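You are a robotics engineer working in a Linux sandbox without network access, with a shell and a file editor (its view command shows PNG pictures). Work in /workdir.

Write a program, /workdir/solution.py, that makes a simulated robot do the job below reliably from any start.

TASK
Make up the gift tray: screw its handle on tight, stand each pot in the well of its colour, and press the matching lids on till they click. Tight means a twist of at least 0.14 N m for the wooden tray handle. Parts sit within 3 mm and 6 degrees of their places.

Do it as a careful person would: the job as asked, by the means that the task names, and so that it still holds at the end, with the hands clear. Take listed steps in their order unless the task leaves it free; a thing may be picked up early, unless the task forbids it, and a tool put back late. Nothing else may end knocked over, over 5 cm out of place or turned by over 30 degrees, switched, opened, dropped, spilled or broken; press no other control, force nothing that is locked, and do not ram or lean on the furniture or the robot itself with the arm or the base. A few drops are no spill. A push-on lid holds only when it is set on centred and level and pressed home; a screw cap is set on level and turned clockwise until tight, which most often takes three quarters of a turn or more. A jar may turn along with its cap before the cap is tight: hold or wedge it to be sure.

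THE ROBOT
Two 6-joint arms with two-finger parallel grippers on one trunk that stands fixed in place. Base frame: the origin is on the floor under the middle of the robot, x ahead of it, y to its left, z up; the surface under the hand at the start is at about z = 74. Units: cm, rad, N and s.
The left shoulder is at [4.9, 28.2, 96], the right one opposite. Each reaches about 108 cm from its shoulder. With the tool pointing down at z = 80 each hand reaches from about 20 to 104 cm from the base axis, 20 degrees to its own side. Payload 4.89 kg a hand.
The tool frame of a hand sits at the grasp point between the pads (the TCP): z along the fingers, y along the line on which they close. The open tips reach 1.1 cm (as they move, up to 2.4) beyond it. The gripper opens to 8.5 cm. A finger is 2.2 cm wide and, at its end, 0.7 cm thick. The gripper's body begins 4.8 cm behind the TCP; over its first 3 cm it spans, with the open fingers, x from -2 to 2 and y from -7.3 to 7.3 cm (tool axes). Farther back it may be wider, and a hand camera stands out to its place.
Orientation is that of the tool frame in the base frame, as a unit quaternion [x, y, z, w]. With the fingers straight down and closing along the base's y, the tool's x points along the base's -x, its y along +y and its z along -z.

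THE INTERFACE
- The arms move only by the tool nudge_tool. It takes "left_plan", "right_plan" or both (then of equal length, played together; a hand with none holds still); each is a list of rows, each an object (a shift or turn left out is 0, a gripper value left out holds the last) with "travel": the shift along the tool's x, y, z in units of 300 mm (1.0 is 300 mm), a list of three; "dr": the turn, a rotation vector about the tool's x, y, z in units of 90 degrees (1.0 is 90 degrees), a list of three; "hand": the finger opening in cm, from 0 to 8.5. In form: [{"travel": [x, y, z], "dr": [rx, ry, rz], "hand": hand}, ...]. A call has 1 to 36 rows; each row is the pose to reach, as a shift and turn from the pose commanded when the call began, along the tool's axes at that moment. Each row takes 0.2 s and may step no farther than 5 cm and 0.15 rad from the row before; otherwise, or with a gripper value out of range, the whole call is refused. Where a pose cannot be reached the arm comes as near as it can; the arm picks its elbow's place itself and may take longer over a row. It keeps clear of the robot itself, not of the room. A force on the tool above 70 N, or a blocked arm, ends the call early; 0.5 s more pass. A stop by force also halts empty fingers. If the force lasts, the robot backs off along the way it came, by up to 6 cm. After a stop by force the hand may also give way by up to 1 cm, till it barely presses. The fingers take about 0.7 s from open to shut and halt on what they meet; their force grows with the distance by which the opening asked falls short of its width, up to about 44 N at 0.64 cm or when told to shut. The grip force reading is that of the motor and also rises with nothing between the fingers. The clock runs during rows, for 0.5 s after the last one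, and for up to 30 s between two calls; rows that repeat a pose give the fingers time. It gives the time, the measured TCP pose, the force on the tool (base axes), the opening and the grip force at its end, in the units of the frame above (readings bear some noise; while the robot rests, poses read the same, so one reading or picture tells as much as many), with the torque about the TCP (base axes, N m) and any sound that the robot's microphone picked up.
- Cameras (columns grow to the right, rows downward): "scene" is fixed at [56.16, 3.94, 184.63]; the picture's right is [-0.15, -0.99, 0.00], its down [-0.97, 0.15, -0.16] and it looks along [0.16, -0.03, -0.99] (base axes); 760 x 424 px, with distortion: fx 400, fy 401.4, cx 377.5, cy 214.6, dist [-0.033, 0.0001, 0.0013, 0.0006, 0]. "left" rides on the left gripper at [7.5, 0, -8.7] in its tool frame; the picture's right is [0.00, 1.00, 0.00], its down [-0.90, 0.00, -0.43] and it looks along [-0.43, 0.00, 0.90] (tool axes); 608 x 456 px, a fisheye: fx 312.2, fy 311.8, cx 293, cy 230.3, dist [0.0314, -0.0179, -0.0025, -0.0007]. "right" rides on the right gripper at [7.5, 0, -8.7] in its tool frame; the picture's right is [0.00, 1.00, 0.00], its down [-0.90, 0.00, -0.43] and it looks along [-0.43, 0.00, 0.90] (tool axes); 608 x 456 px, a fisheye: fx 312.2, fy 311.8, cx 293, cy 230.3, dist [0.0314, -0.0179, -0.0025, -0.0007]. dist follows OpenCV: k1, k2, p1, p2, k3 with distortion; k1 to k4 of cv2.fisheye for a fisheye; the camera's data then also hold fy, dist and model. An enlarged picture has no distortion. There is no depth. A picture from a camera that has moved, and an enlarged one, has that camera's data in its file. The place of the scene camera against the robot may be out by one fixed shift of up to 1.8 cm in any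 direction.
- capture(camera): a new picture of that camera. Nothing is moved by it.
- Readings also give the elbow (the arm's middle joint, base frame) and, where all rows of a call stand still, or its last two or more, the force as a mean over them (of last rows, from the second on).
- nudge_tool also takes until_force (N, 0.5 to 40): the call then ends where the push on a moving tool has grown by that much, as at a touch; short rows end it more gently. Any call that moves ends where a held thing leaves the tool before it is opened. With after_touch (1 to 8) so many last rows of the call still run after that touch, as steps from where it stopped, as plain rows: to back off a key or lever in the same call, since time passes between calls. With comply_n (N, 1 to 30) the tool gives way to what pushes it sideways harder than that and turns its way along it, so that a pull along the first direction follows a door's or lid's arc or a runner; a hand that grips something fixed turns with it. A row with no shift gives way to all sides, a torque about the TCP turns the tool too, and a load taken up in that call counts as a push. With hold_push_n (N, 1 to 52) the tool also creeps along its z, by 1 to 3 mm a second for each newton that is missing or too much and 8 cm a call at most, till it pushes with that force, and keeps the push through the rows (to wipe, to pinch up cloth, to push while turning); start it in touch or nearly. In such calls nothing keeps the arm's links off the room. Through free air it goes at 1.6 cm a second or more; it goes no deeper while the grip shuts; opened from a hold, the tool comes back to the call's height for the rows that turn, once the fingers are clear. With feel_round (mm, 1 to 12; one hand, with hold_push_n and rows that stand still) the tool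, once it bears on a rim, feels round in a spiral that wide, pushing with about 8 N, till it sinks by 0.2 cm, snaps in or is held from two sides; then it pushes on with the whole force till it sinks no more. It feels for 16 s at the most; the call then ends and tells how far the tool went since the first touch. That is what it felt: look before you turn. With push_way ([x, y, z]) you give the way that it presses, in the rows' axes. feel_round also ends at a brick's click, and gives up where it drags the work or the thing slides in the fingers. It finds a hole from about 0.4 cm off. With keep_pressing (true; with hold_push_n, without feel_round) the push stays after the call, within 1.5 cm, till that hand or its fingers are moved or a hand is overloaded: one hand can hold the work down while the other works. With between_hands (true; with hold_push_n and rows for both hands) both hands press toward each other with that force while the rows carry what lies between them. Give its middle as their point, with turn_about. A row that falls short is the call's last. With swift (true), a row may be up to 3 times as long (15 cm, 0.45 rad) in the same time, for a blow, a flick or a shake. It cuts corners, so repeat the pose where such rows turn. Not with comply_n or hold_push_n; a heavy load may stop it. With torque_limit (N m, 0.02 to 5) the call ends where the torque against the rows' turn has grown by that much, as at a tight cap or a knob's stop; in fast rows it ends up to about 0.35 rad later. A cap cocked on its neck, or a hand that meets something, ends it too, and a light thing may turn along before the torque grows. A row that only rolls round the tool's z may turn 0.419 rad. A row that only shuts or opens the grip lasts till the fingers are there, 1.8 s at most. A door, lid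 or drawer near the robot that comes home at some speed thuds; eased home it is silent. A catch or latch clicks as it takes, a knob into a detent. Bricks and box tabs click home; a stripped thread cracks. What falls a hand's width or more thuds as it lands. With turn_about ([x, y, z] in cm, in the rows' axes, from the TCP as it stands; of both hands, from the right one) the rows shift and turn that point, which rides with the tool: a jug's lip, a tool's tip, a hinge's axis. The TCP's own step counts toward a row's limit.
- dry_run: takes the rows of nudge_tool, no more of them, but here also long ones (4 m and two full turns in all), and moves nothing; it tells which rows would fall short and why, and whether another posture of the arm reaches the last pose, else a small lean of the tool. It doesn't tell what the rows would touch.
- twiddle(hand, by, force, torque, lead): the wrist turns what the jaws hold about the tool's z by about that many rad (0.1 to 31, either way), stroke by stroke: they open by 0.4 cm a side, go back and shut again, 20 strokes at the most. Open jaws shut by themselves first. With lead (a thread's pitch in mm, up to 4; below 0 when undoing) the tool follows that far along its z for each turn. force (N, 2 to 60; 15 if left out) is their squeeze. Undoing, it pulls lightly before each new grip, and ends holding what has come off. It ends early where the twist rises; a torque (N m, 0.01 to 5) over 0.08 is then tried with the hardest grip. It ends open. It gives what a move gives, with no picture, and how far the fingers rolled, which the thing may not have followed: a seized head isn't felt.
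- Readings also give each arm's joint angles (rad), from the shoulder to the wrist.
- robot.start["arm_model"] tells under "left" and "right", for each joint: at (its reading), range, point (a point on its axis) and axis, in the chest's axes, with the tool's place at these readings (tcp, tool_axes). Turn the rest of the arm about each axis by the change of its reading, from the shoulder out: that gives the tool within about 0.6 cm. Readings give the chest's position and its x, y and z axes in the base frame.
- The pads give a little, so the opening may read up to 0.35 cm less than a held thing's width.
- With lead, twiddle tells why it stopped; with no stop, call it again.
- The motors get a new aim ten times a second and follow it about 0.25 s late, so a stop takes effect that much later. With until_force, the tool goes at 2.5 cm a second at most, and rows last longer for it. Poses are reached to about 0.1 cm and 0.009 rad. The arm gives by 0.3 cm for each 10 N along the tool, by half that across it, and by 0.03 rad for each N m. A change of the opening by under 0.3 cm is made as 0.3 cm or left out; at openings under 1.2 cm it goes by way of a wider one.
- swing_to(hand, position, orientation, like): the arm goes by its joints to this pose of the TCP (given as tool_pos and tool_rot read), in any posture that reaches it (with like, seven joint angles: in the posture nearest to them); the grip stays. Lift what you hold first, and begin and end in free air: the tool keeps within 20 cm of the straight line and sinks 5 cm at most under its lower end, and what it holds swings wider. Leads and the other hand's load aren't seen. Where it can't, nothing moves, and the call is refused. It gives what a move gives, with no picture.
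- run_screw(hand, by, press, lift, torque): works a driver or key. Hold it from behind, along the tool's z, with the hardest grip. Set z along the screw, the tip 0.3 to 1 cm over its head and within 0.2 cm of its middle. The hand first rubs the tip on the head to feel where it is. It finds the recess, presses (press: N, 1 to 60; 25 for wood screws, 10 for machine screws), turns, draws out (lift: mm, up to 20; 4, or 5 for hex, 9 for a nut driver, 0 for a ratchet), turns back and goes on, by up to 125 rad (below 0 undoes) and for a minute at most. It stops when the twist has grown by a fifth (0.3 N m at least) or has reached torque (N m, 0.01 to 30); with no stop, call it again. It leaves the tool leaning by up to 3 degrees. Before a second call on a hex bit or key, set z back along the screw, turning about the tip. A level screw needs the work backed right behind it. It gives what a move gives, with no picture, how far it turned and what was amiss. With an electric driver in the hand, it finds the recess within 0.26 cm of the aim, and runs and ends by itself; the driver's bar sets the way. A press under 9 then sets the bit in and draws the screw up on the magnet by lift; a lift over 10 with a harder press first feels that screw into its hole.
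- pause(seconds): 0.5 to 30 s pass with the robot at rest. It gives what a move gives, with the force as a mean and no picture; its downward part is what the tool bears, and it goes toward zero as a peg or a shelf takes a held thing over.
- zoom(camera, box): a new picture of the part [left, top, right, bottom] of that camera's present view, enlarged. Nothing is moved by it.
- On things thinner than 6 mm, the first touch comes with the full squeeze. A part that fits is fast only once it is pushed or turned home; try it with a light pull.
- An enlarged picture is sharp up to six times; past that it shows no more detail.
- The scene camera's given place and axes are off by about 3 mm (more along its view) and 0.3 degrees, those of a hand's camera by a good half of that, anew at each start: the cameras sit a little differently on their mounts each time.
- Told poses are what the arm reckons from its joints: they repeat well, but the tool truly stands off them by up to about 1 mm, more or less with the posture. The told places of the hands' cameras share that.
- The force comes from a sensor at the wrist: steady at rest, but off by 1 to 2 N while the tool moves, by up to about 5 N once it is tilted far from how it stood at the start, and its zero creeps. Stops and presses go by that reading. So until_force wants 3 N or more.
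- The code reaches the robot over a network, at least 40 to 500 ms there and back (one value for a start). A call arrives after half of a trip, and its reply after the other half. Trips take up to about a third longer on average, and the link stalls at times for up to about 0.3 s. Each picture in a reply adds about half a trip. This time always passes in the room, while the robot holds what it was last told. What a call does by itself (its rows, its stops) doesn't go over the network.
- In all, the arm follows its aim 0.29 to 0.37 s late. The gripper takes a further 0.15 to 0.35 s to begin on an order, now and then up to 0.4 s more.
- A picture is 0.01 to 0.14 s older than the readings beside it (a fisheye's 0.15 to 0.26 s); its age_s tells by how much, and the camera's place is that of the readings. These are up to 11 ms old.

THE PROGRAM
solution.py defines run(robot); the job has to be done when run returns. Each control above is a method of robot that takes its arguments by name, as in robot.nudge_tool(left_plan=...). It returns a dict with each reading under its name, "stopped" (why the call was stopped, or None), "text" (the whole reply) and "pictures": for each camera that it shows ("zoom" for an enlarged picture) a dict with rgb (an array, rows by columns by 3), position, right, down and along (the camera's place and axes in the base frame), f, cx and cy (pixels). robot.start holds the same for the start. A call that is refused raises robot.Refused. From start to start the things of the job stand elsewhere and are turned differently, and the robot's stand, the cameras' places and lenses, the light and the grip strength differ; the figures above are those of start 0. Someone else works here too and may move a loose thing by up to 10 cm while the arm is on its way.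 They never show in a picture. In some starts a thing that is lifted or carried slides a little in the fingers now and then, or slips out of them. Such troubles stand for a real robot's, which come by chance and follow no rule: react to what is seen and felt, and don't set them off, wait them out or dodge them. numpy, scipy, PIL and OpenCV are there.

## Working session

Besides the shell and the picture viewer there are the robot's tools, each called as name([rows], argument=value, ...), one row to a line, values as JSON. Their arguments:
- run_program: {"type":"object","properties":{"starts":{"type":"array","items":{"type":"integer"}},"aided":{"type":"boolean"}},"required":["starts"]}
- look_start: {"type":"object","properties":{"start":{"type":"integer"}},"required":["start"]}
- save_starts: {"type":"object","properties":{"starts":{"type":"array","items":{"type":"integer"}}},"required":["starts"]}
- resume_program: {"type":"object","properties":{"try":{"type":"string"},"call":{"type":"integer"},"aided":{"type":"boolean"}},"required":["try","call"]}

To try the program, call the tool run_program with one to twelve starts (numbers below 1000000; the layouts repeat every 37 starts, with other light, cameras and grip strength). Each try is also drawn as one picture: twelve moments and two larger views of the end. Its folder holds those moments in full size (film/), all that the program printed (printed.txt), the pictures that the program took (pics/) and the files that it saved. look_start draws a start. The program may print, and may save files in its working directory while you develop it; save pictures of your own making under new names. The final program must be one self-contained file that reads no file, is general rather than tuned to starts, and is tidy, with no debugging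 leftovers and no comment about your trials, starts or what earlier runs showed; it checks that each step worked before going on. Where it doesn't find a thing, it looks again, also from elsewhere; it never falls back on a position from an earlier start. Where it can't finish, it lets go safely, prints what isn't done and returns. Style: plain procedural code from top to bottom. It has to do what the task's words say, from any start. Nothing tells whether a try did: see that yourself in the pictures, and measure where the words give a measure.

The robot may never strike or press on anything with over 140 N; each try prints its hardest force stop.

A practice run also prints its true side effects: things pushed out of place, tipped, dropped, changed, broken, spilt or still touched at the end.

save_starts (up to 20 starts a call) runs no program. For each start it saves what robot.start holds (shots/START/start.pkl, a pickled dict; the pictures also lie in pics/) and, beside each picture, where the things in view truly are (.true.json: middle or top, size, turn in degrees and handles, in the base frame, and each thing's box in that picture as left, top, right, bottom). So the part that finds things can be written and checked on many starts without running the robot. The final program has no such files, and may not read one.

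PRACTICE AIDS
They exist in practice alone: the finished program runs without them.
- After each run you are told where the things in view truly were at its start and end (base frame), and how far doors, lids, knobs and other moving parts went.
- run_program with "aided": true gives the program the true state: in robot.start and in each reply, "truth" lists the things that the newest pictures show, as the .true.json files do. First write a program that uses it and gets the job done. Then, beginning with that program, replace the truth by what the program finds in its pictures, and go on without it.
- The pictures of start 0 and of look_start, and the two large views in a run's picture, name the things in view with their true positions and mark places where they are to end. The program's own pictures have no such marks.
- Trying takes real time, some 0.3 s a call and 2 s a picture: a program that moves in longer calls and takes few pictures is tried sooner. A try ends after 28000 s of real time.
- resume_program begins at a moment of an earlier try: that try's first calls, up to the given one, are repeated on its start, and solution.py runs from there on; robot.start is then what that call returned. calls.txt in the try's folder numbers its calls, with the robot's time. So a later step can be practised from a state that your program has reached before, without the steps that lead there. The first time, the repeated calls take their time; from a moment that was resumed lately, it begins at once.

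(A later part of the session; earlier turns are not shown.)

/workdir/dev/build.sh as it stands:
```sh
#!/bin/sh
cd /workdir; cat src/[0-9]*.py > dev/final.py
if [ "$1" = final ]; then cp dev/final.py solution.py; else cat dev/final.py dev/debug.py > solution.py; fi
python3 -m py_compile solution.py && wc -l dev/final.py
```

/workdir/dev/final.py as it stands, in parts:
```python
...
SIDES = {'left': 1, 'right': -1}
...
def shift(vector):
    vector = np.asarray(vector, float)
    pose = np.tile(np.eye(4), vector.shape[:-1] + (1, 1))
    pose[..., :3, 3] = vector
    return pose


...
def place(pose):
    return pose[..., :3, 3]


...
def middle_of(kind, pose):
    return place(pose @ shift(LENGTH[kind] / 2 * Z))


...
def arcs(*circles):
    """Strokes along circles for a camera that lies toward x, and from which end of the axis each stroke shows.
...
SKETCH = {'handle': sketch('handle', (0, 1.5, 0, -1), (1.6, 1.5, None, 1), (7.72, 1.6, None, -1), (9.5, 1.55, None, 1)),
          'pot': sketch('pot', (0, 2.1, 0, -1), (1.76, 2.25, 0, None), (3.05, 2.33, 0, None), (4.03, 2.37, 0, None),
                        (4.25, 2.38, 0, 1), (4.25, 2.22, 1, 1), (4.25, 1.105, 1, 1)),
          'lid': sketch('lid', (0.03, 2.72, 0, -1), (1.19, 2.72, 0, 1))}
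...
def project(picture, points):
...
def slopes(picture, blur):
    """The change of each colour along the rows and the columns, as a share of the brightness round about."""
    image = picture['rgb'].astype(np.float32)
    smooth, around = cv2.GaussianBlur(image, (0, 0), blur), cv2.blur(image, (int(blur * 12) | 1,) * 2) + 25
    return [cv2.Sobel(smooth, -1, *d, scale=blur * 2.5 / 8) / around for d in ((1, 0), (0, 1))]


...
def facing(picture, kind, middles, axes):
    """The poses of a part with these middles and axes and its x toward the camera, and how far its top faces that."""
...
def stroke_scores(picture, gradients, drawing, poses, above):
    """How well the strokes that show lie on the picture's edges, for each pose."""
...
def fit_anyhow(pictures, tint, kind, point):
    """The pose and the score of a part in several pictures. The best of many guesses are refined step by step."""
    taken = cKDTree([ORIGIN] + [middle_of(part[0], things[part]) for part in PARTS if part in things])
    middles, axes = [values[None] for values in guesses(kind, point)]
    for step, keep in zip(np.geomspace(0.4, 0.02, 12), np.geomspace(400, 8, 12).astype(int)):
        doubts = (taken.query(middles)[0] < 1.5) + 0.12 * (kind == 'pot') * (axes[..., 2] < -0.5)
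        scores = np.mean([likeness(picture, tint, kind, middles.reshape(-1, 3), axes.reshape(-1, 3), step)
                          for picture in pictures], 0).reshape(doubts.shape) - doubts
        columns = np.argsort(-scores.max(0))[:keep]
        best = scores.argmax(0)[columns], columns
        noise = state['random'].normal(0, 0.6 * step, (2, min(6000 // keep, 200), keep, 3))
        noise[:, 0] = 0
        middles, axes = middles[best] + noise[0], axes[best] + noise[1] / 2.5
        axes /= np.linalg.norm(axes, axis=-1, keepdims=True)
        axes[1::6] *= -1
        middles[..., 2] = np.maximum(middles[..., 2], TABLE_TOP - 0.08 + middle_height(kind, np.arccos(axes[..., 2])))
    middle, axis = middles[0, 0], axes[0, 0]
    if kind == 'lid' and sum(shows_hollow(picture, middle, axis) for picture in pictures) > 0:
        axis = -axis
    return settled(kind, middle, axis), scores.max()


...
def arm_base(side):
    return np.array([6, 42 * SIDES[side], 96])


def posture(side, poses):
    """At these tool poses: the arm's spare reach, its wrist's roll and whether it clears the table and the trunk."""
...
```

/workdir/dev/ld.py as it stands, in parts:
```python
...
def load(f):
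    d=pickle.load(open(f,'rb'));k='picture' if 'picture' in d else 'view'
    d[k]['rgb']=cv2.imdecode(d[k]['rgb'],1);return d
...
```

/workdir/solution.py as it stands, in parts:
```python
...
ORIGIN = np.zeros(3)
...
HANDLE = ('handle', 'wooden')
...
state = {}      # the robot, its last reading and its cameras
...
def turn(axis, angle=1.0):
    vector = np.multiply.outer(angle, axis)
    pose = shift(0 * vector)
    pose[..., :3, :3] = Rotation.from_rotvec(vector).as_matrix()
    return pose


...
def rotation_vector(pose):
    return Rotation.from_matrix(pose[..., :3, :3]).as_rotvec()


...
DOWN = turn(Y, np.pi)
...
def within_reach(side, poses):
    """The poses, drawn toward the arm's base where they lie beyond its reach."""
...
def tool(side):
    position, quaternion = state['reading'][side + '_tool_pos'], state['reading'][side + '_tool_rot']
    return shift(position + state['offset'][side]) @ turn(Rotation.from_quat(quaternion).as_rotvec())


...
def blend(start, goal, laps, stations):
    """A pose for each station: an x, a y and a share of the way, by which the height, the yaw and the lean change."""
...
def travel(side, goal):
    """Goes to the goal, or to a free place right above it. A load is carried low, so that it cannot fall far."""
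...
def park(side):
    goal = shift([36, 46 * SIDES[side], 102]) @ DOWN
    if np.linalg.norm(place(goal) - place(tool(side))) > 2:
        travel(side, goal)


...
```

run_program(starts=[77,78,79,80,81,82])

```text
start 77: the program ran to its end; ended at 1460 s after 657 calls; force stops 0; side effects: none; picture: runs/030_start77/film.png
truly, at the start (base frame, cm): wooden gift tray middle [79.1, -12.8, 75.7], turned 84.0 degrees; red band pot middle [94.7, 11.9, 76.1], turned -155.0 degrees; blue band pot middle [61.1, 5.9, 76.1], turned 124.0 degrees; yellow band pot middle [92.3, 23.9, 76.1], turned -86.0 degrees; purple band pot middle [69.3, 28.6, 76.1], turned -125.0 degrees; green band pot middle [78.9, 24.2, 76.1], turned 57.0 degrees; orange band pot middle [64.1, 17.4, 76.1], turned -157.0 degrees; white band pot middle [84.0, 16.4, 76.1], turned 76.0 degrees; black band pot middle [74.9, 5.8, 76.1], turned -16.0 degrees; red pot lid middle [65.5, -39.6, 74.6], turned -178.0 degrees; blue pot lid middle [103.2, -44.9, 74.6], turned 140.0 degrees; yellow pot lid middle [73.3, -35.2, 74.6], turned -106.0 degrees; purple pot lid middle [82.4, -30.8, 74.6], turned 179.0 degrees; green pot lid middle [62.7, -31.6, 74.6], turned -86.0 degrees; orange pot lid middle [78.2, -51.0, 74.6], turned -86.0 degrees; white pot lid middle [66.0, -47.4, 74.6], turned 163.0 degrees
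truly, at the end (base frame, cm): wooden gift tray middle [79.1, -12.8, 75.7], turned 84.0 degrees; red band pot middle [87.6, -13.8, 76.8], turned -158.0 degrees; blue band pot middle [85.7, -7.5, 76.8], turned 55.0 degrees; yellow band pot middle [79.9, -4.4, 76.8], turned -123.0 degrees; purple band pot middle [73.8, -6.3, 76.8], turned -134.0 degrees; green band pot middle [70.7, -12.0, 76.8], turned 32.0 degrees; orange band pot middle [72.4, -18.1, 76.8], turned 134.0 degrees; white band pot middle [78.2, -21.1, 76.8], turned 58.0 degrees; black band pot middle [84.4, -19.4, 76.8], turned 6.0 degrees; red pot lid middle [87.6, -13.8, 78.6], turned -132.0 degrees; blue pot lid middle [85.7, -7.5, 78.6], turned 47.0 degrees; yellow pot lid middle [79.9, -4.4, 78.6], turned -107.0 degrees; purple pot lid middle [73.8, -6.3, 78.6], turned -174.0 degrees; green pot lid middle [70.7, -12.0, 78.6], turned 44.0 degrees; orange pot lid middle [72.4, -18.1, 78.6], turned -32.0 degrees; white pot lid middle [78.2, -21.1, 78.6], turned -107.0 degrees
Trouble: the yellow pot slipped out of the fingers
Trouble: the white lid slipped out of the fingers
Trouble: the white lid slipped out of the fingers
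Trouble: the orange lid slipped out of the fingers
The gift tray is made up.

start 78: the program ran to its end; ended at 1618 s after 736 calls; force stops 0; side effects: none; picture: runs/030_start78/film.png
truly, at the start (base frame, cm): wooden gift tray middle [84.2, 1.6, 75.7], turned -90.0 degrees; red band pot middle [66.0, 28.9, 76.1], turned -150.0 degrees; blue band pot middle [67.1, 16.6, 76.1], turned 128.0 degrees; yellow band pot middle [92.6, 21.1, 76.1], turned -52.0 degrees; purple band pot middle [74.2, 36.1, 76.1], turned 18.0 degrees; green band pot middle [83.7, 19.7, 76.1], turned -117.0 degrees; orange band pot middle [102.6, 26.9, 76.1], turned -66.0 degrees; white band pot middle [92.9, 34.4, 76.1], turned 141.0 degrees; black band pot middle [71.1, -17.3, 76.1], turned 148.0 degrees; red pot lid middle [64.0, -30.6, 74.6], turned 139.0 degrees; blue pot lid middle [92.7, -20.8, 74.6], turned -170.0 degrees; yellow pot lid middle [80.9, -21.7, 74.6], turned 50.0 degrees; purple pot lid middle [85.2, -32.9, 74.6], turned 101.0 degrees; green pot lid middle [63.9, -6.2, 74.6], turned 110.0 degrees; orange pot lid middle [62.3, -17.0, 74.6], turned -105.0 degrees; white pot lid middle [97.7, -36.9, 74.6], turned 86.0 degrees
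truly, at the end (base frame, cm): wooden gift tray middle [84.3, 1.6, 75.7], turned -90.0 degrees; red band pot middle [76.0, 1.6, 76.8], turned 12.0 degrees; blue band pot middle [78.4, -4.3, 76.8], turned 60.0 degrees; yellow band pot middle [84.3, -6.8, 76.8], turned -31.0 degrees; purple band pot middle [90.3, -4.4, 76.8], turned 29.0 degrees; green band pot middle [92.7, 1.6, 76.8], turned -127.0 degrees; orange band pot middle [90.2, 7.7, 76.8], turned -98.0 degrees; white band pot middle [84.4, 10.1, 76.8], turned -147.0 degrees; black band pot middle [78.3, 7.5, 76.8], turned -156.0 degrees; red pot lid middle [76.0, 1.6, 78.6], turned 128.0 degrees; blue pot lid middle [78.4, -4.3, 78.6], turned 146.0 degrees; yellow pot lid middle [84.3, -6.8, 78.6], turned 30.0 degrees; purple pot lid middle [90.3, -4.4, 78.6], turned 149.0 degrees; green pot lid middle [92.7, 1.6, 78.6], turned -111.0 degrees; orange pot lid middle [90.2, 7.7, 78.6], turned -37.0 degrees; white pot lid middle [84.4, 10.1, 78.6], turned 122.0 degrees
Trouble: the red pot slipped out of the fingers
Trouble: the black lid slipped out of the fingers
Trouble: the orange lid slipped out of the fingers
Trouble: the green lid slipped out of the fingers
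The gift tray is made up.

start 79: the program ran to its end; ended at 1497 s after 721 calls; force stops 0; side effects: none; picture: runs/030_start79/film.png
truly, at the start (base frame, cm): wooden gift tray middle [80.5, -1.5, 75.7], turned -90.0 degrees; red band pot middle [90.1, 28.7, 76.1], turned 69.0 degrees; blue band pot middle [61.9, 11.4, 76.1], turned 10.0 degrees; yellow band pot middle [73.2, 24.5, 76.1], turned -41.0 degrees; purple band pot middle [67.9, 36.1, 76.1], turned -88.0 degrees; green band pot middle [61.9, 19.9, 76.1], turned 135.0 degrees; orange band pot middle [65.6, 28.3, 76.1], turned -179.0 degrees; white band pot middle [93.5, 19.1, 76.1], turned -158.0 degrees; black band pot middle [80.7, 15.8, 76.1], turned 138.0 degrees; red pot lid middle [65.5, -29.1, 74.6], turned 62.0 degrees; blue pot lid middle [90.9, -28.7, 74.6], turned -134.0 degrees; yellow pot lid middle [82.2, -18.7, 74.6], turned 165.0 degrees; purple pot lid middle [92.3, -19.5, 74.6], turned -144.0 degrees; green pot lid middle [62.5, -8.9, 74.6], turned -133.0 degrees; orange pot lid middle [76.9, -33.3, 74.6], turned -172.0 degrees; white pot lid middle [61.7, -38.7, 74.6], turned 102.0 degrees
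truly, at the end (base frame, cm): wooden gift tray middle [80.4, -1.5, 75.7], turned -90.0 degrees; red band pot middle [71.9, -1.4, 76.8], turned 56.0 degrees; blue band pot middle [74.4, -7.4, 76.8], turned -58.0 degrees; yellow band pot middle [80.3, -10.1, 76.8], turned -1.0 degrees; purple band pot middle [86.3, -7.5, 76.8], turned -145.0 degrees; green band pot middle [88.8, -1.5, 76.8], turned 114.0 degrees; orange band pot middle [86.3, 4.3, 76.8], turned -78.0 degrees; white band pot middle [80.4, 6.8, 76.8], turned 98.0 degrees; black band pot middle [74.5, 4.4, 76.8], turned 119.0 degrees; red pot lid middle [71.9, -1.4, 78.6], turned 26.0 degrees; blue pot lid middle [74.4, -7.4, 78.6], turned -171.0 degrees; yellow pot lid middle [80.3, -10.1, 78.6], turned -89.0 degrees; purple pot lid middle [86.3, -7.5, 78.6], turned -122.0 degrees; green pot lid middle [88.8, -1.5, 78.6], turned -165.0 degrees; orange pot lid middle [86.3, 4.3, 78.6], turned -177.0 degrees; white pot lid middle [80.4, 6.8, 78.6], turned 178.0 degrees
Trouble: the purple lid slipped out of the fingers
Trouble: the black lid slipped out of the fingers
Trouble: the white lid slipped out of the fingers
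Trouble: the white lid slipped out of the fingers
Trouble: the green lid slipped out of the fingers
The gift tray is made up.

start 80: the program ran to its end; ended at 1208 s after 565 calls; force stops 0; side effects: none; picture: runs/030_start80/film.png
truly, at the start (base frame, cm): wooden gift tray middle [82.0, -8.2, 75.7], turned -91.0 degrees; red band pot middle [77.3, 23.2, 76.1], turned -175.0 degrees; blue band pot middle [89.8, 22.1, 76.1], turned 84.0 degrees; yellow band pot middle [92.8, 10.3, 76.1], turned -28.0 degrees; purple band pot middle [73.8, 15.5, 76.1], turned -102.0 degrees; green band pot middle [65.5, 0.7, 76.1], turned -89.0 degrees; orange band pot middle [63.6, 20.9, 76.1], turned -94.0 degrees; white band pot middle [65.8, 8.6, 76.1], turned -74.0 degrees; black band pot middle [64.7, -8.1, 76.1], turned 76.0 degrees; red pot lid middle [85.9, -31.0, 74.6], turned 52.0 degrees; blue pot lid middle [72.2, -27.5, 74.6], turned 95.0 degrees; yellow pot lid middle [66.9, -35.9, 74.6], turned -39.0 degrees; purple pot lid middle [102.8, -46.2, 74.6], turned 74.0 degrees; green pot lid middle [63.3, -20.3, 74.6], turned 122.0 degrees; orange pot lid middle [77.0, -37.4, 74.6], turned 163.0 degrees; white pot lid middle [71.1, -47.4, 74.6], turned 16.0 degrees
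truly, at the end (base frame, cm): wooden gift tray middle [82.2, -8.4, 75.7], turned -92.0 degrees; red band pot middle [73.8, -8.0, 76.8], turned -122.0 degrees; blue band pot middle [76.1, -14.1, 76.8], turned 41.0 degrees; yellow band pot middle [82.1, -16.8, 76.8], turned -41.0 degrees; purple band pot middle [88.2, -14.6, 76.8], turned -168.0 degrees; green band pot middle [90.6, -8.6, 76.8], turned -47.0 degrees; orange band pot middle [88.3, -2.5, 76.8], turned -152.0 degrees; white band pot middle [82.5, 0.0, 76.8], turned -124.0 degrees; black band pot middle [76.5, -2.3, 76.8], turned 131.0 degrees; red pot lid middle [73.8, -8.0, 78.6], turned 6.0 degrees; blue pot lid middle [76.1, -14.1, 78.6], turned 61.0 degrees; yellow pot lid middle [82.1, -16.8, 78.6], turned -42.0 degrees; purple pot lid middle [88.2, -14.6, 78.6], turned 133.0 degrees; green pot lid middle [90.6, -8.6, 78.6], turned 54.0 degrees; orange pot lid middle [88.3, -2.5, 78.6], turned 146.0 degrees; white pot lid middle [82.5, 0.0, 78.6], turned -1.0 degrees
Trouble: the white pot slipped out of the fingers
Trouble: the green lid slipped out of the fingers
The gift tray is made up.

start 81: the program ran to its end; ended at 1993 s after 815 calls; force stops 0; side effects: none; picture: runs/030_start81/film.png
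truly, at the start (base frame, cm): wooden gift tray middle [73.0, -10.8, 75.7], turned -93.0 degrees; red band pot middle [92.8, 20.2, 76.1], turned -14.0 degrees; blue band pot middle [79.7, 25.9, 76.1], turned 135.0 degrees; yellow band pot middle [79.4, 6.5, 76.1], turned -75.0 degrees; purple band pot middle [71.0, 26.2, 76.1], turned 147.0 degrees; green band pot middle [72.6, 9.4, 76.1], turned -180.0 degrees; orange band pot middle [88.2, 10.1, 76.1], turned 3.0 degrees; white band pot middle [91.4, 0.4, 76.1], turned 7.0 degrees; black band pot middle [74.5, 17.4, 76.1], turned 174.0 degrees; red pot lid middle [66.8, -39.1, 74.6], turned -95.0 degrees; blue pot lid middle [91.4, -25.7, 74.6], turned -2.0 degrees; yellow pot lid middle [87.4, -33.0, 74.6], turned 88.0 degrees; purple pot lid middle [98.8, -40.8, 74.6], turned 86.0 degrees; green pot lid middle [78.2, -31.4, 74.6], turned 151.0 degrees; orange pot lid middle [66.1, -48.3, 74.6], turned -156.0 degrees; white pot lid middle [85.6, -41.1, 74.6], turned 146.0 degrees
truly, at the end (base frame, cm): wooden gift tray middle [73.2, -11.1, 75.7], turned -93.0 degrees; red band pot middle [64.7, -10.5, 76.8], turned -85.0 degrees; blue band pot middle [66.8, -16.6, 76.8], turned 168.0 degrees; yellow band pot middle [72.7, -19.6, 76.8], turned 162.0 degrees; purple band pot middle [78.8, -17.5, 76.8], turned 178.0 degrees; green band pot middle [81.6, -11.5, 76.8], turned 175.0 degrees; orange band pot middle [79.4, -5.4, 76.8], turned 110.0 degrees; white band pot middle [73.6, -2.8, 76.8], turned -90.0 degrees; black band pot middle [67.6, -4.7, 76.8], turned 131.0 degrees; red pot lid middle [64.7, -10.5, 78.6], turned -101.0 degrees; blue pot lid middle [66.8, -16.6, 78.6], turned -48.0 degrees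; yellow pot lid middle [72.7, -19.6, 78.6], turned 54.0 degrees; purple pot lid middle [78.8, -17.5, 78.6], turned 147.0 degrees; green pot lid middle [81.6, -11.5, 78.6], turned 131.0 degrees; orange pot lid middle [79.4, -5.4, 78.6], turned -171.0 degrees; white pot lid middle [73.6, -2.8, 78.6], turned 116.0 degrees
Trouble: the wooden handle slipped out of the fingers
Trouble: the wooden handle slipped out of the fingers
Trouble: the yellow pot is not where it was
Trouble: the yellow pot slipped out of the fingers
Trouble: the black pot slipped out of the fingers
Trouble: the black pot slipped out of the fingers
The gift tray is made up.

start 82: the program ran to its end; ended at 2939 s after 1020 calls; force stops 0; side effects: none; picture: runs/030_start82/film.png
truly, at the start (base frame, cm): wooden gift tray middle [82.9, 4.4, 75.7], turned -102.0 degrees; red band pot middle [80.7, 32.9, 76.1], turned -132.0 degrees; blue band pot middle [97.1, 41.9, 76.1], turned 125.0 degrees; yellow band pot middle [94.0, 25.5, 76.1], turned -60.0 degrees; purple band pot middle [63.7, 42.0, 76.1], turned -100.0 degrees; green band pot middle [71.5, 30.8, 76.1], turned -81.0 degrees; orange band pot middle [63.1, 31.4, 76.1], turned 18.0 degrees; white band pot middle [71.6, 23.3, 76.1], turned 89.0 degrees; black band pot middle [62.6, 19.0, 76.1], turned -54.0 degrees; red pot lid middle [62.9, -22.8, 74.6], turned -174.0 degrees; blue pot lid middle [80.9, -17.0, 74.6], turned 158.0 degrees; yellow pot lid middle [61.7, 6.7, 74.6], turned -165.0 degrees; purple pot lid middle [81.6, -31.8, 74.6], turned 121.0 degrees; green pot lid middle [71.4, -24.5, 74.6], turned -17.0 degrees; orange pot lid middle [92.0, -33.2, 74.6], turned 179.0 degrees; white pot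 lid middle [63.0, -4.5, 74.6], turned 45.0 degrees
truly, at the end (base frame, cm): wooden gift tray middle [82.9, 4.4, 75.7], turned -102.0 degrees; red band pot middle [74.6, 6.2, 76.8], turned 168.0 degrees; blue band pot middle [75.7, -0.2, 76.8], turned 169.0 degrees; yellow band pot middle [81.0, -3.9, 76.8], turned -39.0 degrees; purple band pot middle [87.5, -2.7, 76.8], turned -99.0 degrees; green band pot middle [62.8, 16.8, 76.1], turned 77.0 degrees; orange band pot middle [90.0, 9.0, 76.8], turned -24.0 degrees; white band pot middle [84.7, 12.6, 76.8], turned -150.0 degrees; black band pot middle [78.3, 11.5, 76.8], turned -126.0 degrees; red pot lid middle [62.9, -22.8, 74.6], turned -174.0 degrees; blue pot lid middle [80.9, -17.0, 74.6], turned 158.0 degrees; yellow pot lid middle [61.7, 6.7, 74.6], turned -165.0 degrees; purple pot lid middle [81.6, -31.8, 74.6], turned 121.0 degrees; green pot lid middle [71.4, -24.5, 74.6], turned -17.0 degrees; orange pot lid middle [92.0, -33.2, 74.6], turned 179.0 degrees; white pot lid middle [63.0, -4.5, 74.6], turned 45.0 degrees
Trouble: the wooden handle slipped out of the fingers
Trouble: the left arm fell short
Trouble: the left arm met something
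Trouble: the blue pot slipped out of the fingers
Trouble: the red pot slipped out of the fingers
Trouble: the green pot slipped out of the fingers
Trouble: the green pot slipped out of the fingers
Trouble: the green pot is nowhere to be seen
Trouble: the green pot is nowhere to be seen
Not done: green pot, purple lid, yellow lid, blue lid, red lid, black lid, white lid, orange lid, green lid
```

```bash
cd /workdir && grep -n "TROUBLE\|DROP\|VIEW\|FOUND\|SHORT\|plan \|relay" runs/030_start82/log.txt | cut -c1-230 | awk 'NR<=62'
```

```text
81:VIEW #3 missing []
89:FOUND #68 handle score 0.56 [68.43, -36.02, 75.57] slant 89 [] 20s
91:  plan ('handle', 'wooden') cost 1.2 right tilt -55
105:DROP ('handle', 'wooden') 20 24
107:TROUBLE #80 in set_down RuntimeError('the wooden handle slipped out of the fingers')
160:VIEW #84 missing []
167:FOUND #121 handle score 0.54 [73.27, -11.48, 75.57] slant 89 [] 8s
169:  plan ('handle', 'wooden') cost 1.8 left tilt -65
195:  #140 348.6 let_go/follow/act left [80.81, 2.32, 86.26] F [1.4, 1.6, 2.2] gap 4.84 0.0    SHORT row 1 (row 1: the arm would meet the robot's body; short by 0.4 cm and 0.0 rad)
196:TROUBLE #140 in set_down RuntimeError('the left arm fell short')
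201:TROUBLE #143 in clear_hands RuntimeError('the left arm met something')
248:VIEW #145 missing [('handle', 'wooden')]
256:FOUND #179 handle score 0.19 [89.8, 7.75, 79.29] slant 20 [] 7s
262:FOUND #187 handle score 0.33 [82.81, 4.37, 80.95] slant 0 [] 8s
286:  plan ('pot', 'purple') cost 1.5 left tilt -8
315:  plan ('pot', 'yellow') cost 1.1 left tilt -8
340:  plan ('pot', 'blue') cost 1.1 left tilt -8
354:DROP ('pot', 'blue') 0 24
356:TROUBLE #257 in set_down RuntimeError('the blue pot slipped out of the fingers')
401:VIEW #262 missing []
409:FOUND #298 pot score 0.51 [98.04, 40.57, 76.12] slant 0 [] 9s
411:  plan ('pot', 'blue') cost 1.4 left tilt -8
436:  plan ('pot', 'red') cost 0.4 left tilt -0
448:DROP ('pot', 'red') 8 24
450:TROUBLE #325 in set_down RuntimeError('the red pot slipped out of the fingers')
491:VIEW #329 missing []
498:FOUND #362 pot score 0.60 [77.61, 22.63, 76.12] slant 0 [] 8s
500:  plan ('pot', 'red') cost 0.6 left tilt -0
525:  plan ('pot', 'black') cost 0.5 left tilt -0
549:  plan ('pot', 'white') cost 0.7 left tilt -0
573:  plan ('pot', 'orange') cost 1.1 left tilt -8
598:  plan ('pot', 'green') cost 3.3 left tilt -8
611:DROP ('pot', 'green') 3 24
613:TROUBLE #439 in set_down RuntimeError('the green pot slipped out of the fingers')
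651:VIEW #444 missing [('pot', 'green'), ('lid', 'black')]
659:FOUND #478 pot score 0.10 [104.5, -16.64, 76.78] slant 85 [] 7s
669:FOUND #490 pot score 0.17 [90.11, 7.34, 76.96] slant 46 [] 8s
676:FOUND #499 pot score 0.19 [90.98, 2.81, 76.69] slant 23 [] 10s
683:FOUND #508 pot score 0.13 [101.63, 21.3, 76.96] slant 114 [] 9s
690:FOUND #517 pot score 0.15 [77.83, 10.73, 78.06] slant 26 [] 8s
697:FOUND #526 pot score 0.47 [80.77, 26.38, 76.24] slant 87 [] 8s
704:FOUND #534 lid score 0.30 [81.56, 25.85, 74.61] slant 0 [] 4s
712:FOUND #544 lid score 0.66 [94.16, -21.77, 74.61] slant 0 [] 4s
714:  plan ('pot', 'green') cost inf None None
715:  relay ('pot', 'green') cost 51.6 left tilt -90 [69.81, 22.35, 76.11] z[-0.864, -0.499, 0.061]
740:FOUND #568 pot score 0.44 [68.04, 21.43, 76.24] slant 87 [] 9s
741:  plan ('pot', 'green') cost inf None None
742:  relay ('pot', 'green') cost 4.8 right tilt 45 [67.98, -14.71, 74.0] z[0.0, 0.0, 1.0]
757:DROP ('pot', 'green') 0 24
759:TROUBLE #581 in lay_down RuntimeError('the green pot slipped out of the fingers')
798:VIEW #585 missing [('pot', 'green')]
806:FOUND #621 pot score 0.20 [62.69, 16.78, 76.1] slant 179 [] 8s
815:FOUND #632 pot score 0.14 [76.07, 0.68, 78.06] slant 33 [] 7s
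821:FOUND #640 pot score 0.17 [92.02, 3.73, 76.24] slant 87 [] 7s
830:FOUND #651 pot score 0.18 [62.66, 16.8, 76.11] slant 179 [] 7s
838:FOUND #661 pot score 0.21 [70.56, -24.01, 76.51] slant 10 [] 7s
846:FOUND #671 pot score 0.14 [77.89, 10.74, 78.09] slant 26 [] 7s
855:FOUND #682 pot score 0.18 [71.5, -24.19, 76.74] slant 21 [] 7s
862:FOUND #691 pot score 0.20 [91.0, 2.34, 76.62] slant 19 [] 8s
871:FOUND #702 pot score 0.21 [62.69, 16.8, 76.14] slant 178 [] 7s
879:FOUND #712 pot score 0.21 [70.43, -25.25, 76.61] slant 12 [] 8s
889:FOUND #724 pot score 0.16 [90.95, 2.8, 76.65] slant 21 [] 8s
```

View /workdir/runs/030_start82/film.png

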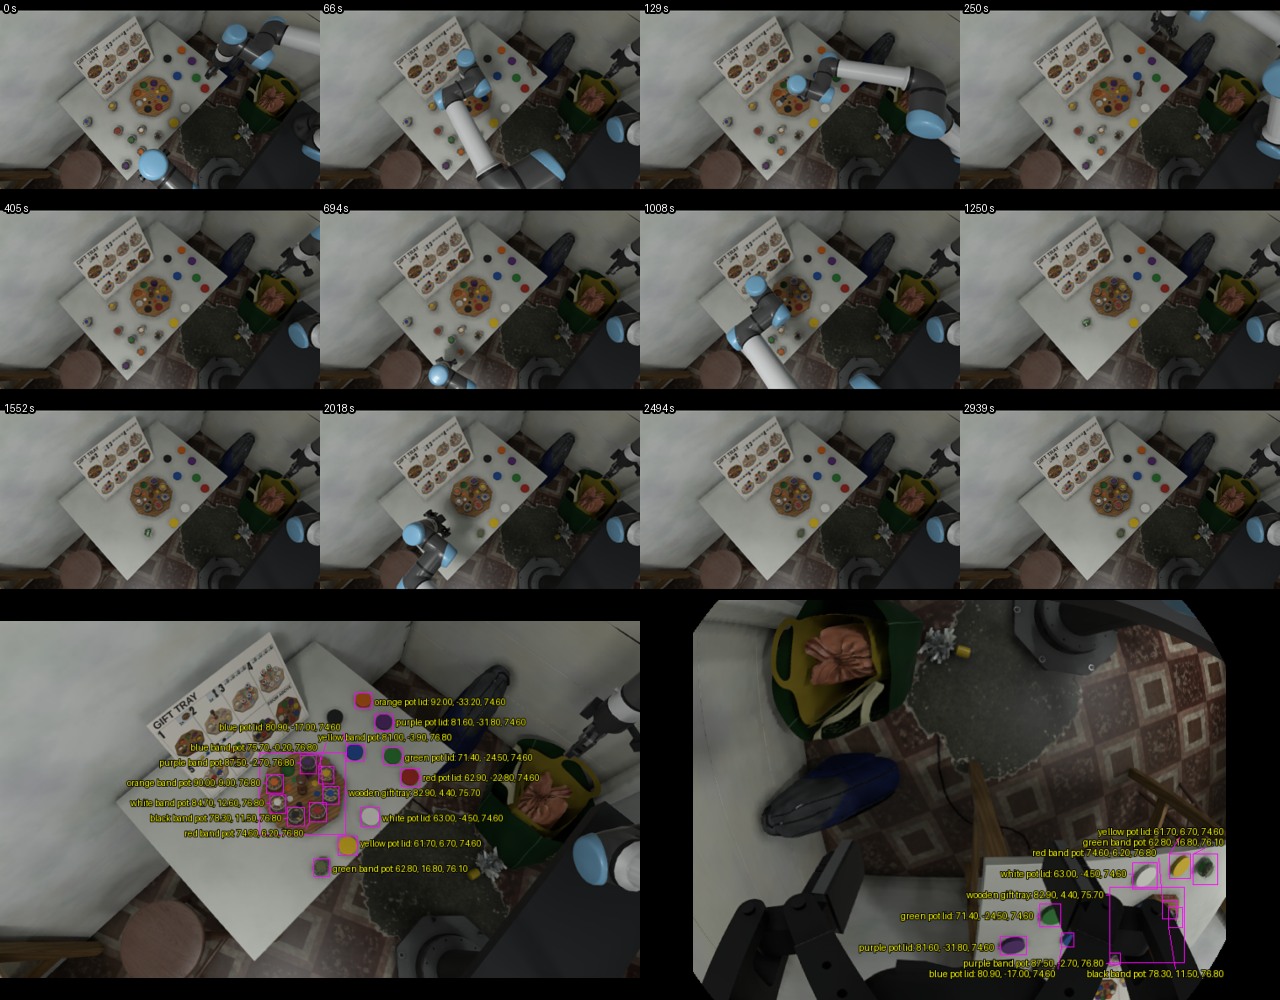

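View /workdir/runs/030_start82/f0621_pot.jpg

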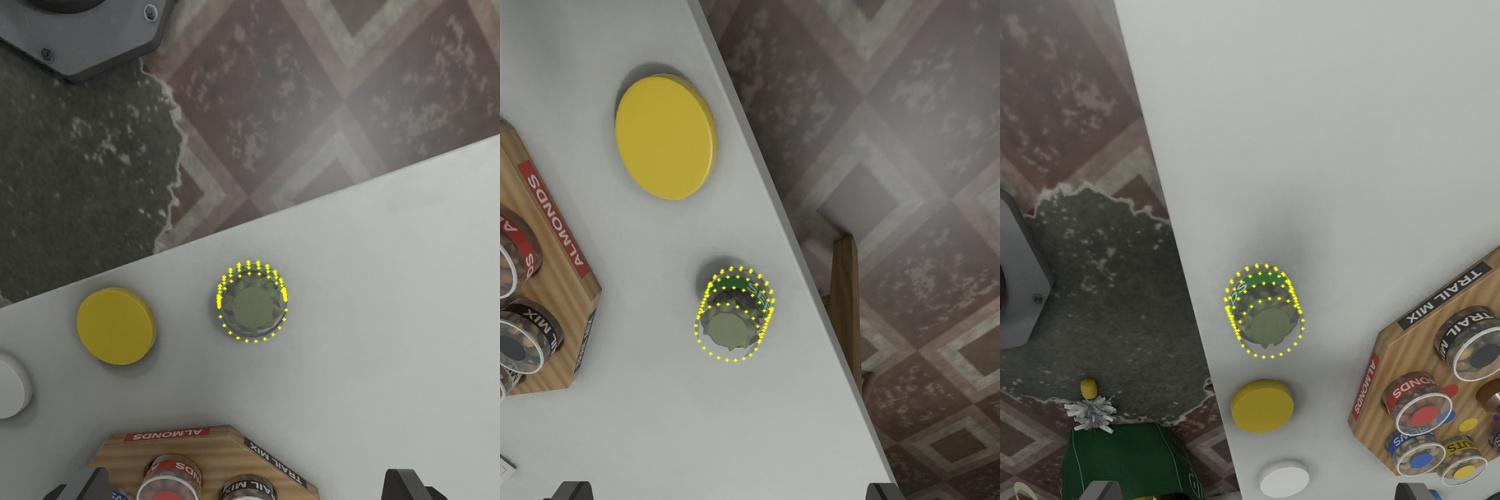

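```bash
cd /workdir && sed -n 169,206p runs/030_start82/log.txt | cut -c1-260 | grep -v "match"; sed -n 742,759p runs/030_start82/log.txt | cut -c1-160; cat dev/refit.py
```

```text
  plan ('handle', 'wooden') cost 1.8 left tilt -65
PICK_UP left ('handle', 'wooden') real 241
  #122 306.0 travel/follow/act right [35.84, -45.99, 101.91] F [0.3, -0.3, -0.2] gap 8.53 0.1   
  #123 307.2 travel/follow/act right [36.06, -45.97, 102.01] F [0.3, -0.7, -0.4] gap 8.53 0.1   
  #124 312.7 travel/follow/act left [62.46, 4.98, 83.23] F [-0.9, 1.8, 0.2] gap 8.53 0.1   
  #125 315.1 travel/follow/act left [71.11, -7.86, 82.88] F [-0.2, 2.2, -0.6] gap 8.53 0.0   
  #126 317.2 pick_up/set_fingers/act left [71.1, -7.84, 82.87] F [-0.2, 2.3, -1.0] gap 4.84 0.2   
  #128 319.6 pick_up/follow/act left [71.1, -7.84, 82.87] F [-0.1, 2.4, -0.9] gap 4.84 0.1   
  #129 323.2 lower/follow/act left [70.99, -7.86, 76.99] F [0.7, 1.5, -0.4] gap 4.84 0.0   
  #131 326.9 pick_up/set_fingers/act left [70.98, -7.86, 77.01] F [0.3, 1.4, -0.6] gap 3.2 25.7   
SET_DOWN left real 259
  #132 329.0 travel/follow/act left [70.97, -7.84, 81.71] F [0.4, 2.1, -1.7] gap 3.2 26.0   
  #133 334.4 travel/follow/act left [81.48, 2.07, 89.1] F [0.9, 0.9, 1.8] gap 3.2 26.0   
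  #134 335.9 travel/follow/act left [81.99, 3.53, 89.16] F [1.4, 1.5, 1.9] gap 3.2 26.5   
  #136 339.5 travel/follow/act left [81.89, 3.3, 89.07] F [1.3, 1.7, 1.5] gap 3.2 26.0   
  #137 343.3 lower/follow/act left [81.85, 3.37, 85.57] F [1.4, 1.5, 2.9] gap 3.2 26.3   stopped in row 12 (left hand): the force on the tool changed by as much as was asked; the commanded pose now l
  #139 347.4 let_go/set_fingers/act left [81.85, 3.37, 85.57] F [1.0, 1.5, 2.6] gap 4.84 0.1   
  #140 348.6 let_go/follow/act left [80.81, 2.32, 86.26] F [1.4, 1.6, 2.2] gap 4.84 0.0    SHORT row 1 (row 1: the arm would meet the robot's body; short by 0.4 cm and 0.0 rad)
TROUBLE #140 in set_down RuntimeError('the left arm fell short')
CLEAR_HANDS real 279
  #141 350.9 clear_hands/set_fingers/act left [81.22, 2.49, 86.13] F [6.9, 4.1, -2.0] gap 5.92 0.0   
  #142 352.1 travel/follow/act left [80.88, 2.37, 89.33] F [19.9, -9.8, -1.9] gap 5.96 0.2   
  #143 353.8 travel/follow/act left [80.88, 2.4, 92.29] F [10.2, 0.4, -8.3] gap 5.92 0.1   
TROUBLE #143 in clear_hands RuntimeError('the left arm met something')
CLEAR_HANDS real 282
  #144 359.2 travel/follow/act left [41.25, 40.71, 101.13] F [0.5, 0.4, -0.2] gap 6.04 0.0   
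  #145 360.8 travel/follow/act left [36.01, 45.92, 102.1] F [0.5, -0.2, 0.9] gap 6.04 0.2   
SURVEY real 285
  #146 362.9 overlook/set_fingers/act left [36.02, 45.94, 102.1] F [0.4, -0.2, 0.5] gap 8.53 0.1   
  relay ('pot', 'green') cost 4.8 right tilt 45 [67.98, -14.71, 74.0] z[0.0, 0.0, 1.0]
PICK_UP right ('pot', 'green') real 1285
  #569 1552.5 travel/follow/act left [36.01, 45.98, 102.01] F [0.1, -0.8, 0.8] gap 8.53 0.1   
  #570 1558.2 travel/follow/act right [62.21, 10.56, 82.54] F [0.5, -2.3, -0.9] gap 8.53 0.2   
  #571 1560.2 travel/follow/act right [67.09, 20.9, 82.59] F [1.2, -2.6, -0.7] gap 8.53 0.0   
  #572 1562.4 pick_up/set_fingers/act right [67.11, 20.89, 82.56] F [0.6, -3.5, -0.5] gap 6.04 0.0   
  match #573 see_part score 0.45 [69.93, 22.4, 76.12] z[-0.858, -0.51, 0.061] moved [0.06, -0.1, 0.01] 0.4s
  #574 1564.6 pick_up/follow/act right [67.13, 20.73, 82.54] F [0.1, -3.2, -0.6] gap 6.04 0.0   
  #575 1568.0 lower/follow/act right [67.18, 20.66, 77.12] F [1.3, -2.9, -0.5] gap 6.04 0.0   
  match #576 see_part score 0.38 [69.97, 22.23, 76.15] z[-0.881, -0.47, 0.061] moved [0.02, -0.18, 0.04] 0.2s
  #577 1570.1 pick_up/follow/act right [67.26, 20.86, 77.04] F [0.4, -3.0, -1.2] gap 6.04 0.0   
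  #578 1573.0 pick_up/set_fingers/act right [67.24, 20.86, 77.08] F [0.6, -2.7, -1.2] gap 4.44 15.5   
LAY_DOWN right real 1303
  #579 1574.7 travel/follow/act right [67.21, 20.83, 79.1] F [1.0, -2.9, -1.2] gap 4.44 15.8   
  #580 1580.6 travel/follow/act right [68.09, -3.01, 80.52] F [-1.2, 0.9, -0.8] gap 5.24 0.1   
DROP ('pot', 'green') 0 24
  #581 1582.8 travel/follow/act right [68.08, -3.0, 80.52] F [-1.0, 0.7, -0.5] gap 4.04 0.1   
TROUBLE #581 in lay_down RuntimeError('the green pot slipped out of the fingers')
import sys,pickle,numpy as np,cv2
sys.path.insert(0,'/workdir/dev'); import final as F
from multiprocessing import Pool
def one(f):
    d=pickle.load(open(f,'rb')); F.things.clear(); F.things.update(d['things']); F.state.update(d['state'],random=np.random.default_rng(1))
    pics=[dict(p,rgb=cv2.imdecode(p['rgb'],1)) for p in d['pics']]
    pose,score=F.fit_anyhow(pics,d['tint'],d['kind'],d['point'])
    return '%s %s was %.2f %s sl %.0f | now %.2f %s sl %.0f'%(f[-26:],d['part'][1],d['score'],np.round(F.middle_of(d['kind'],d['pose']),1),np.degrees(F.slant(d['pose'])),score,np.round(F.middle_of(d['kind'],pose),1),np.degrees(F.slant(pose)))
for l in Pool(4).map(one,sys.argv[1:]): print(l)
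```

```bash
cd /workdir && cat > /tmp/g.py <<'E'
import sys,pickle,glob; sys.path.insert(0,'dev')
import numpy as np, final as S, cv2
np.set_printoptions(precision=2,suppress=True,linewidth=160)
d=pickle.load(open('runs/030_start82/f0621_pot.pk','rb')); ims=[]
for p in d['pics']:
    p=dict(p,rgb=cv2.imdecode(p['rgb'],1)); c=S.project(p,S.middle_of('pot',d['pose'])).astype(int)
    im=p['rgb'][c[1]-80:c[1]+80,c[0]-80:c[0]+80,::-1]; ims.append(cv2.resize(im,None,fx=3,fy=3,interpolation=cv2.INTER_CUBIC))
    front,above=S.facing(p,'pot',S.middle_of('pot',d['pose'])[None],d['pose'][None,:3,2]); g=S.slopes(p,1.2)
    print('above',above.ravel(),'sketch %.2f'%S.stroke_scores(p,g,S.SKETCH['pot'],front,above)[0], 'foot ring by radius',np.array([S.stroke_scores(p,g,S.arcs((0.1,r,0,0)),front,above)[0] for r in np.arange(1.0,2.3,.1)]))
cv2.imwrite('/tmp/u.png',np.hstack(ims))
d=pickle.load(open(sorted(glob.glob('runs/030_start82/m0138*.pk'))[0],'rb')); T=d['tools']['left']; print(T)
def heading(side,poses):
    mirror=np.array([1,S.SIDES[side],1]); along=poses[...,:3,2]*mirror
    w=(S.place(poses)-S.arm_base(side))*mirror-24.2*along
    return np.arctan2(w[...,1],w[...,0])+np.arcsin(13.4/np.linalg.norm(w[...,:2],axis=-1))
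for k in (0,1,1.6,4): print(k,heading('left',T@S.shift(-k*S.Z)),S.posture('left',T@S.shift(-k*S.Z)))
E
python3 /tmp/g.py; grep -h SHORT runs/0[12]*/log.txt | cut -c1-250 | sed 's/F \[.*SHORT//' | tail -8
```

```text
above [-0.98] sketch 0.37 foot ring by radius [ 0.    0.03  0.26  0.23 -0.02  0.02  0.03  0.21  0.22  0.24  0.28  0.4   0.38]
above [-0.83] sketch 0.39 foot ring by radius [ 0.05  0.1   0.19  0.33  0.29  0.05  0.08 -0.01  0.    0.15  0.15  0.18  0.19]
above [-0.86] sketch 0.41 foot ring by radius [0.06 0.1  0.17 0.25 0.12 0.03 0.06 0.07 0.01 0.08 0.15 0.19 0.14]
[[-0.29 -0.71  0.64 81.85]
 [-0.29  0.7   0.65  3.37]
 [-0.91  0.   -0.41 85.49]
 [ 0.    0.    0.    1.  ]]
0 -0.5669035957950492 (np.float64(10.488032739307243), np.float64(-1.0960841919886364), np.True_)
1 -0.5780257702316766 (np.float64(10.639994018461735), np.float64(-1.1185131623086821), np.True_)
1.6 -0.5847131576919427 (np.float64(10.723095899326296), np.float64(-1.132189253076016), np.True_)
4 -0.6115551179799775 (np.float64(10.992413660599055), np.float64(-1.1884798923361413), np.True_)
```

View /tmp/u.png

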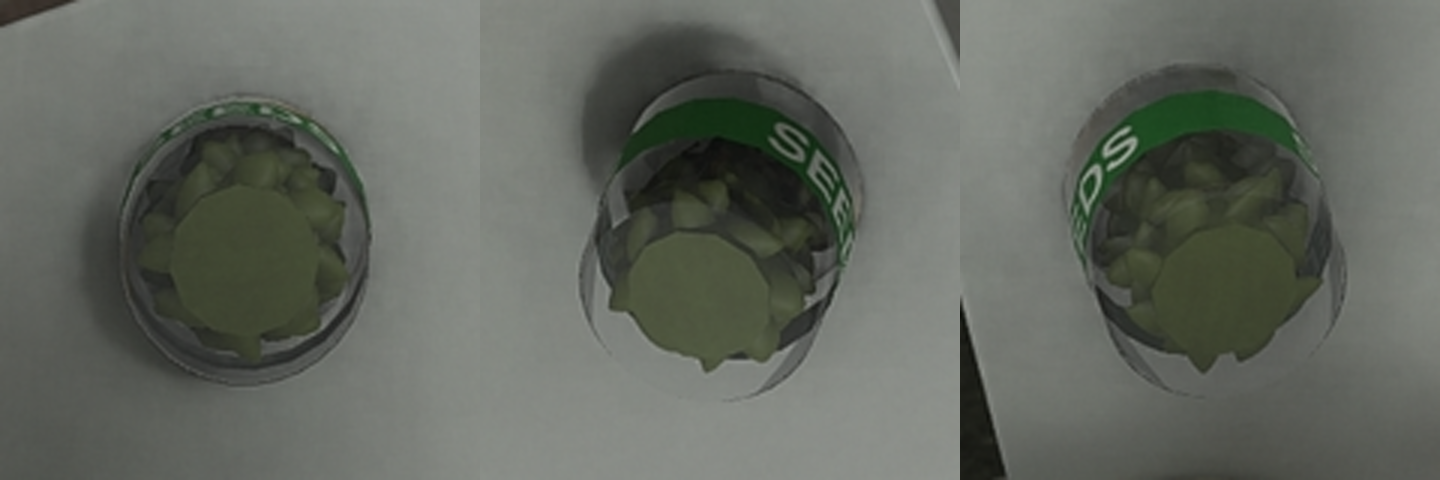

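```bash
cd /workdir && ls runs/02[4-9]*/f*_pot.pk runs/030*/f*_pot.pk | wc -l; sed 's/0.12 \* (kind/0.0 * (kind/' dev/final.py > /tmp/final.py; sed "s#'/workdir/dev'#'/tmp'#; s/Pool(4)/Pool(2)/" dev/refit.py > /tmp/refit0.py; timeout 570 python3 /tmp/refit0.py $(ls runs/024*/f*_pot.pk runs/030*/f*_pot.pk | head -100) > /tmp/refit0.txt; awk '$NF>120' /tmp/refit0.txt | sed 's/_pot.pk//' | head -50; wc -l /tmp/refit0.txt
```

```text
119
0 /tmp/refit0.txt
```

```bash
cd /workdir && pkill -f refit0; cat > dev/exp11.py <<'E'

# ======== practice only: which poses does the arm refuse?
def run(robot):
    state.update(robot=robot, reading=robot.start, part=HANDLE, asked={}, offset={side: ORIGIN for side in SIDES})
    rng = np.random.default_rng(1); out = []
    for side in SIDES: park(side)
    for side in SIDES:
        travel(side, shift([70, 15 * SIDES[side], 103]) @ DOWN)
        n = 0
        while n < 700:
            tilt = np.radians(rng.uniform(25, 69)) * rng.choice([-1, 1])
            goal = shift([rng.uniform(58, 102), SIDES[side] * rng.uniform(-35, 50), rng.uniform(76, 91)]) @ turn(Z, rng.uniform(0, 6.3)) @ DOWN @ turn(Y, tilt)
            spare, roll, clear = posture(side, goal)
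            if not (clear and spare > .5 and abs(roll) < 2.75): continue
            for laps in (0, 1, -1):
                path = blend(tool(side), goal, laps, np.linspace([*place(tool(side))[:2], 0], [*place(goal)[:2], 1], 25))
                r = posture(side, path)[1]
                if abs(r[1:]).max() < 2.9 and abs(np.diff(r)).max() < 1: break
            else: continue
            path = within_reach(side, path[1:])
            plan = [{'travel': (place(row) / 30).tolist(), 'dr': (rotation_vector(row) / (np.pi / 2)).tolist()} for row in np.linalg.inv(tool(side)) @ path]
            try: text = robot.dry_run(**{side + '_plan': plan})['text']
            except robot.Refused as e: text = 'REFUSED ' + str(e)
            out.append((side, path, text)); n += 1
        park(side)
    _pk.dump(out, open('dry.pk', 'wb'))
E
dev/build.sh; cat dev/exp11.py >> solution.py; (python3 /tmp/refit0.py $(ls runs/024*/f*_pot.pk runs/030*/f*_pot.pk) > /tmp/refit0.txt 2>&1 &)
```

```text
1337 dev/final.py
```

run_program(starts=[82], aided=true)

```text
start 82: the program ran to its end; ended at 577 s after 1411 calls; force stops 0; side effects: none; picture: runs/031_start82/film.png
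truly, at the start (base frame, cm): wooden gift tray middle [82.9, 4.4, 75.7], turned -102.0 degrees; red band pot middle [80.7, 32.9, 76.1], turned -132.0 degrees; blue band pot middle [97.1, 41.9, 76.1], turned 125.0 degrees; yellow band pot middle [94.0, 25.5, 76.1], turned -60.0 degrees; purple band pot middle [63.7, 42.0, 76.1], turned -100.0 degrees; green band pot middle [71.5, 30.8, 76.1], turned -81.0 degrees; orange band pot middle [63.1, 31.4, 76.1], turned 18.0 degrees; white band pot middle [71.6, 23.3, 76.1], turned 89.0 degrees; black band pot middle [62.6, 19.0, 76.1], turned -54.0 degrees; red pot lid middle [62.9, -22.8, 74.6], turned -174.0 degrees; blue pot lid middle [80.9, -17.0, 74.6], turned 158.0 degrees; yellow pot lid middle [61.7, 6.7, 74.6], turned -165.0 degrees; purple pot lid middle [81.6, -31.8, 74.6], turned 121.0 degrees; green pot lid middle [71.4, -24.5, 74.6], turned -17.0 degrees; orange pot lid middle [92.0, -33.2, 74.6], turned 179.0 degrees; white pot lid middle [63.0, -4.5, 74.6], turned 45.0 degrees
truly, at the end (base frame, cm): wooden gift tray middle [82.9, 4.4, 75.7], turned -102.0 degrees; red band pot middle [80.7, 32.9, 76.1], turned -132.0 degrees; blue band pot middle [97.1, 41.9, 76.1], turned 125.0 degrees; yellow band pot middle [94.0, 25.5, 76.1], turned -60.0 degrees; purple band pot middle [63.7, 42.0, 76.1], turned -100.0 degrees; green band pot middle [71.5, 30.8, 76.1], turned -81.0 degrees; orange band pot middle [63.1, 31.4, 76.1], turned 18.0 degrees; white band pot middle [71.6, 23.3, 76.1], turned 89.0 degrees; black band pot middle [62.6, 19.0, 76.1], turned -54.0 degrees; red pot lid middle [62.9, -22.8, 74.6], turned -174.0 degrees; blue pot lid middle [80.9, -17.0, 74.6], turned 158.0 degrees;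 yellow pot lid middle [61.7, 6.7, 74.6], turned -165.0 degrees; purple pot lid middle [81.6, -31.8, 74.6], turned 121.0 degrees; green pot lid middle [71.4, -24.5, 74.6], turned -17.0 degrees; orange pot lid middle [92.0, -33.2, 74.6], turned 179.0 degrees; white pot lid middle [63.0, -4.5, 74.6], turned 45.0 degrees
```

```bash
cd /workdir && cat > dev/dry.py <<'E'
import sys,pickle,re,collections; sys.path.insert(0,'dev')
import numpy as np, final as S
np.set_printoptions(precision=2,suppress=True,linewidth=160)
out=pickle.load(open('runs/031_start82/dry.pk','rb'))
def feats(side,p):
    mirror=np.array([1,S.SIDES[side],1]); along=p[:3,2]*mirror
    w=(S.place(p)-S.arm_base(side))*mirror-24.2*along
    h=np.arctan2(w[1],w[0])+np.arcsin(13.4/np.linalg.norm(w[:2]))
    sp,roll,clear=S.posture(side,p)
    return h,along@[-np.sin(h),np.cos(h),0],along@[np.cos(h),np.sin(h),0],roll,sp,w[2]+96
if __name__=='__main__':
    c=collections.Counter(re.sub(r'[\d.]+','#',t)[:150] for _,_,t in out)
    for k,v in c.most_common(8): print(v,k)
    print([t for _,_,t in out if 'body' in t][0][:900])
E
python3 dev/dry.py; cat /tmp/refit0.txt | wc -l
```

```text
1369 every row is in reach
6 left hand would fall short: row # (row #: the arm would meet the robot's body; short by # cm and # rad; no clear posture reaches the last pose from he
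6 left hand would fall short: row #, # (row #: the arm would meet the robot's body; short by # cm and # rad; no clear posture reaches the last pose from
5 right hand would fall short: row #, #, # (row #: the arm would meet the robot's body; short by # cm and # rad; no clear posture reaches the last pose 
4 right hand would fall short: row # (row #: the arm would meet the robot's body; short by # cm and # rad; no clear posture reaches the last pose from h
3 right hand would fall short: row #, # (row #: the arm would meet the robot's body; short by # cm and # rad; no clear posture reaches the last pose fro
1 left hand would fall short: row # (row #: joint # at its end (# is at the shoulder); short by # cm and # rad; another posture of the arm reaches the l
1 left hand would fall short: row #, #, #, # (row #: the arm would meet the robot's body; short by # cm and # rad; no clear posture reaches the last pos
left hand would fall short: row 24 (row 24: the arm would meet the robot's body; short by 0.6 cm and 0.052 rad; no clear posture reaches the last pose from here; it does with the tool turned by [0.052, 0.105, 0.244] rad about the base axes)
0
```

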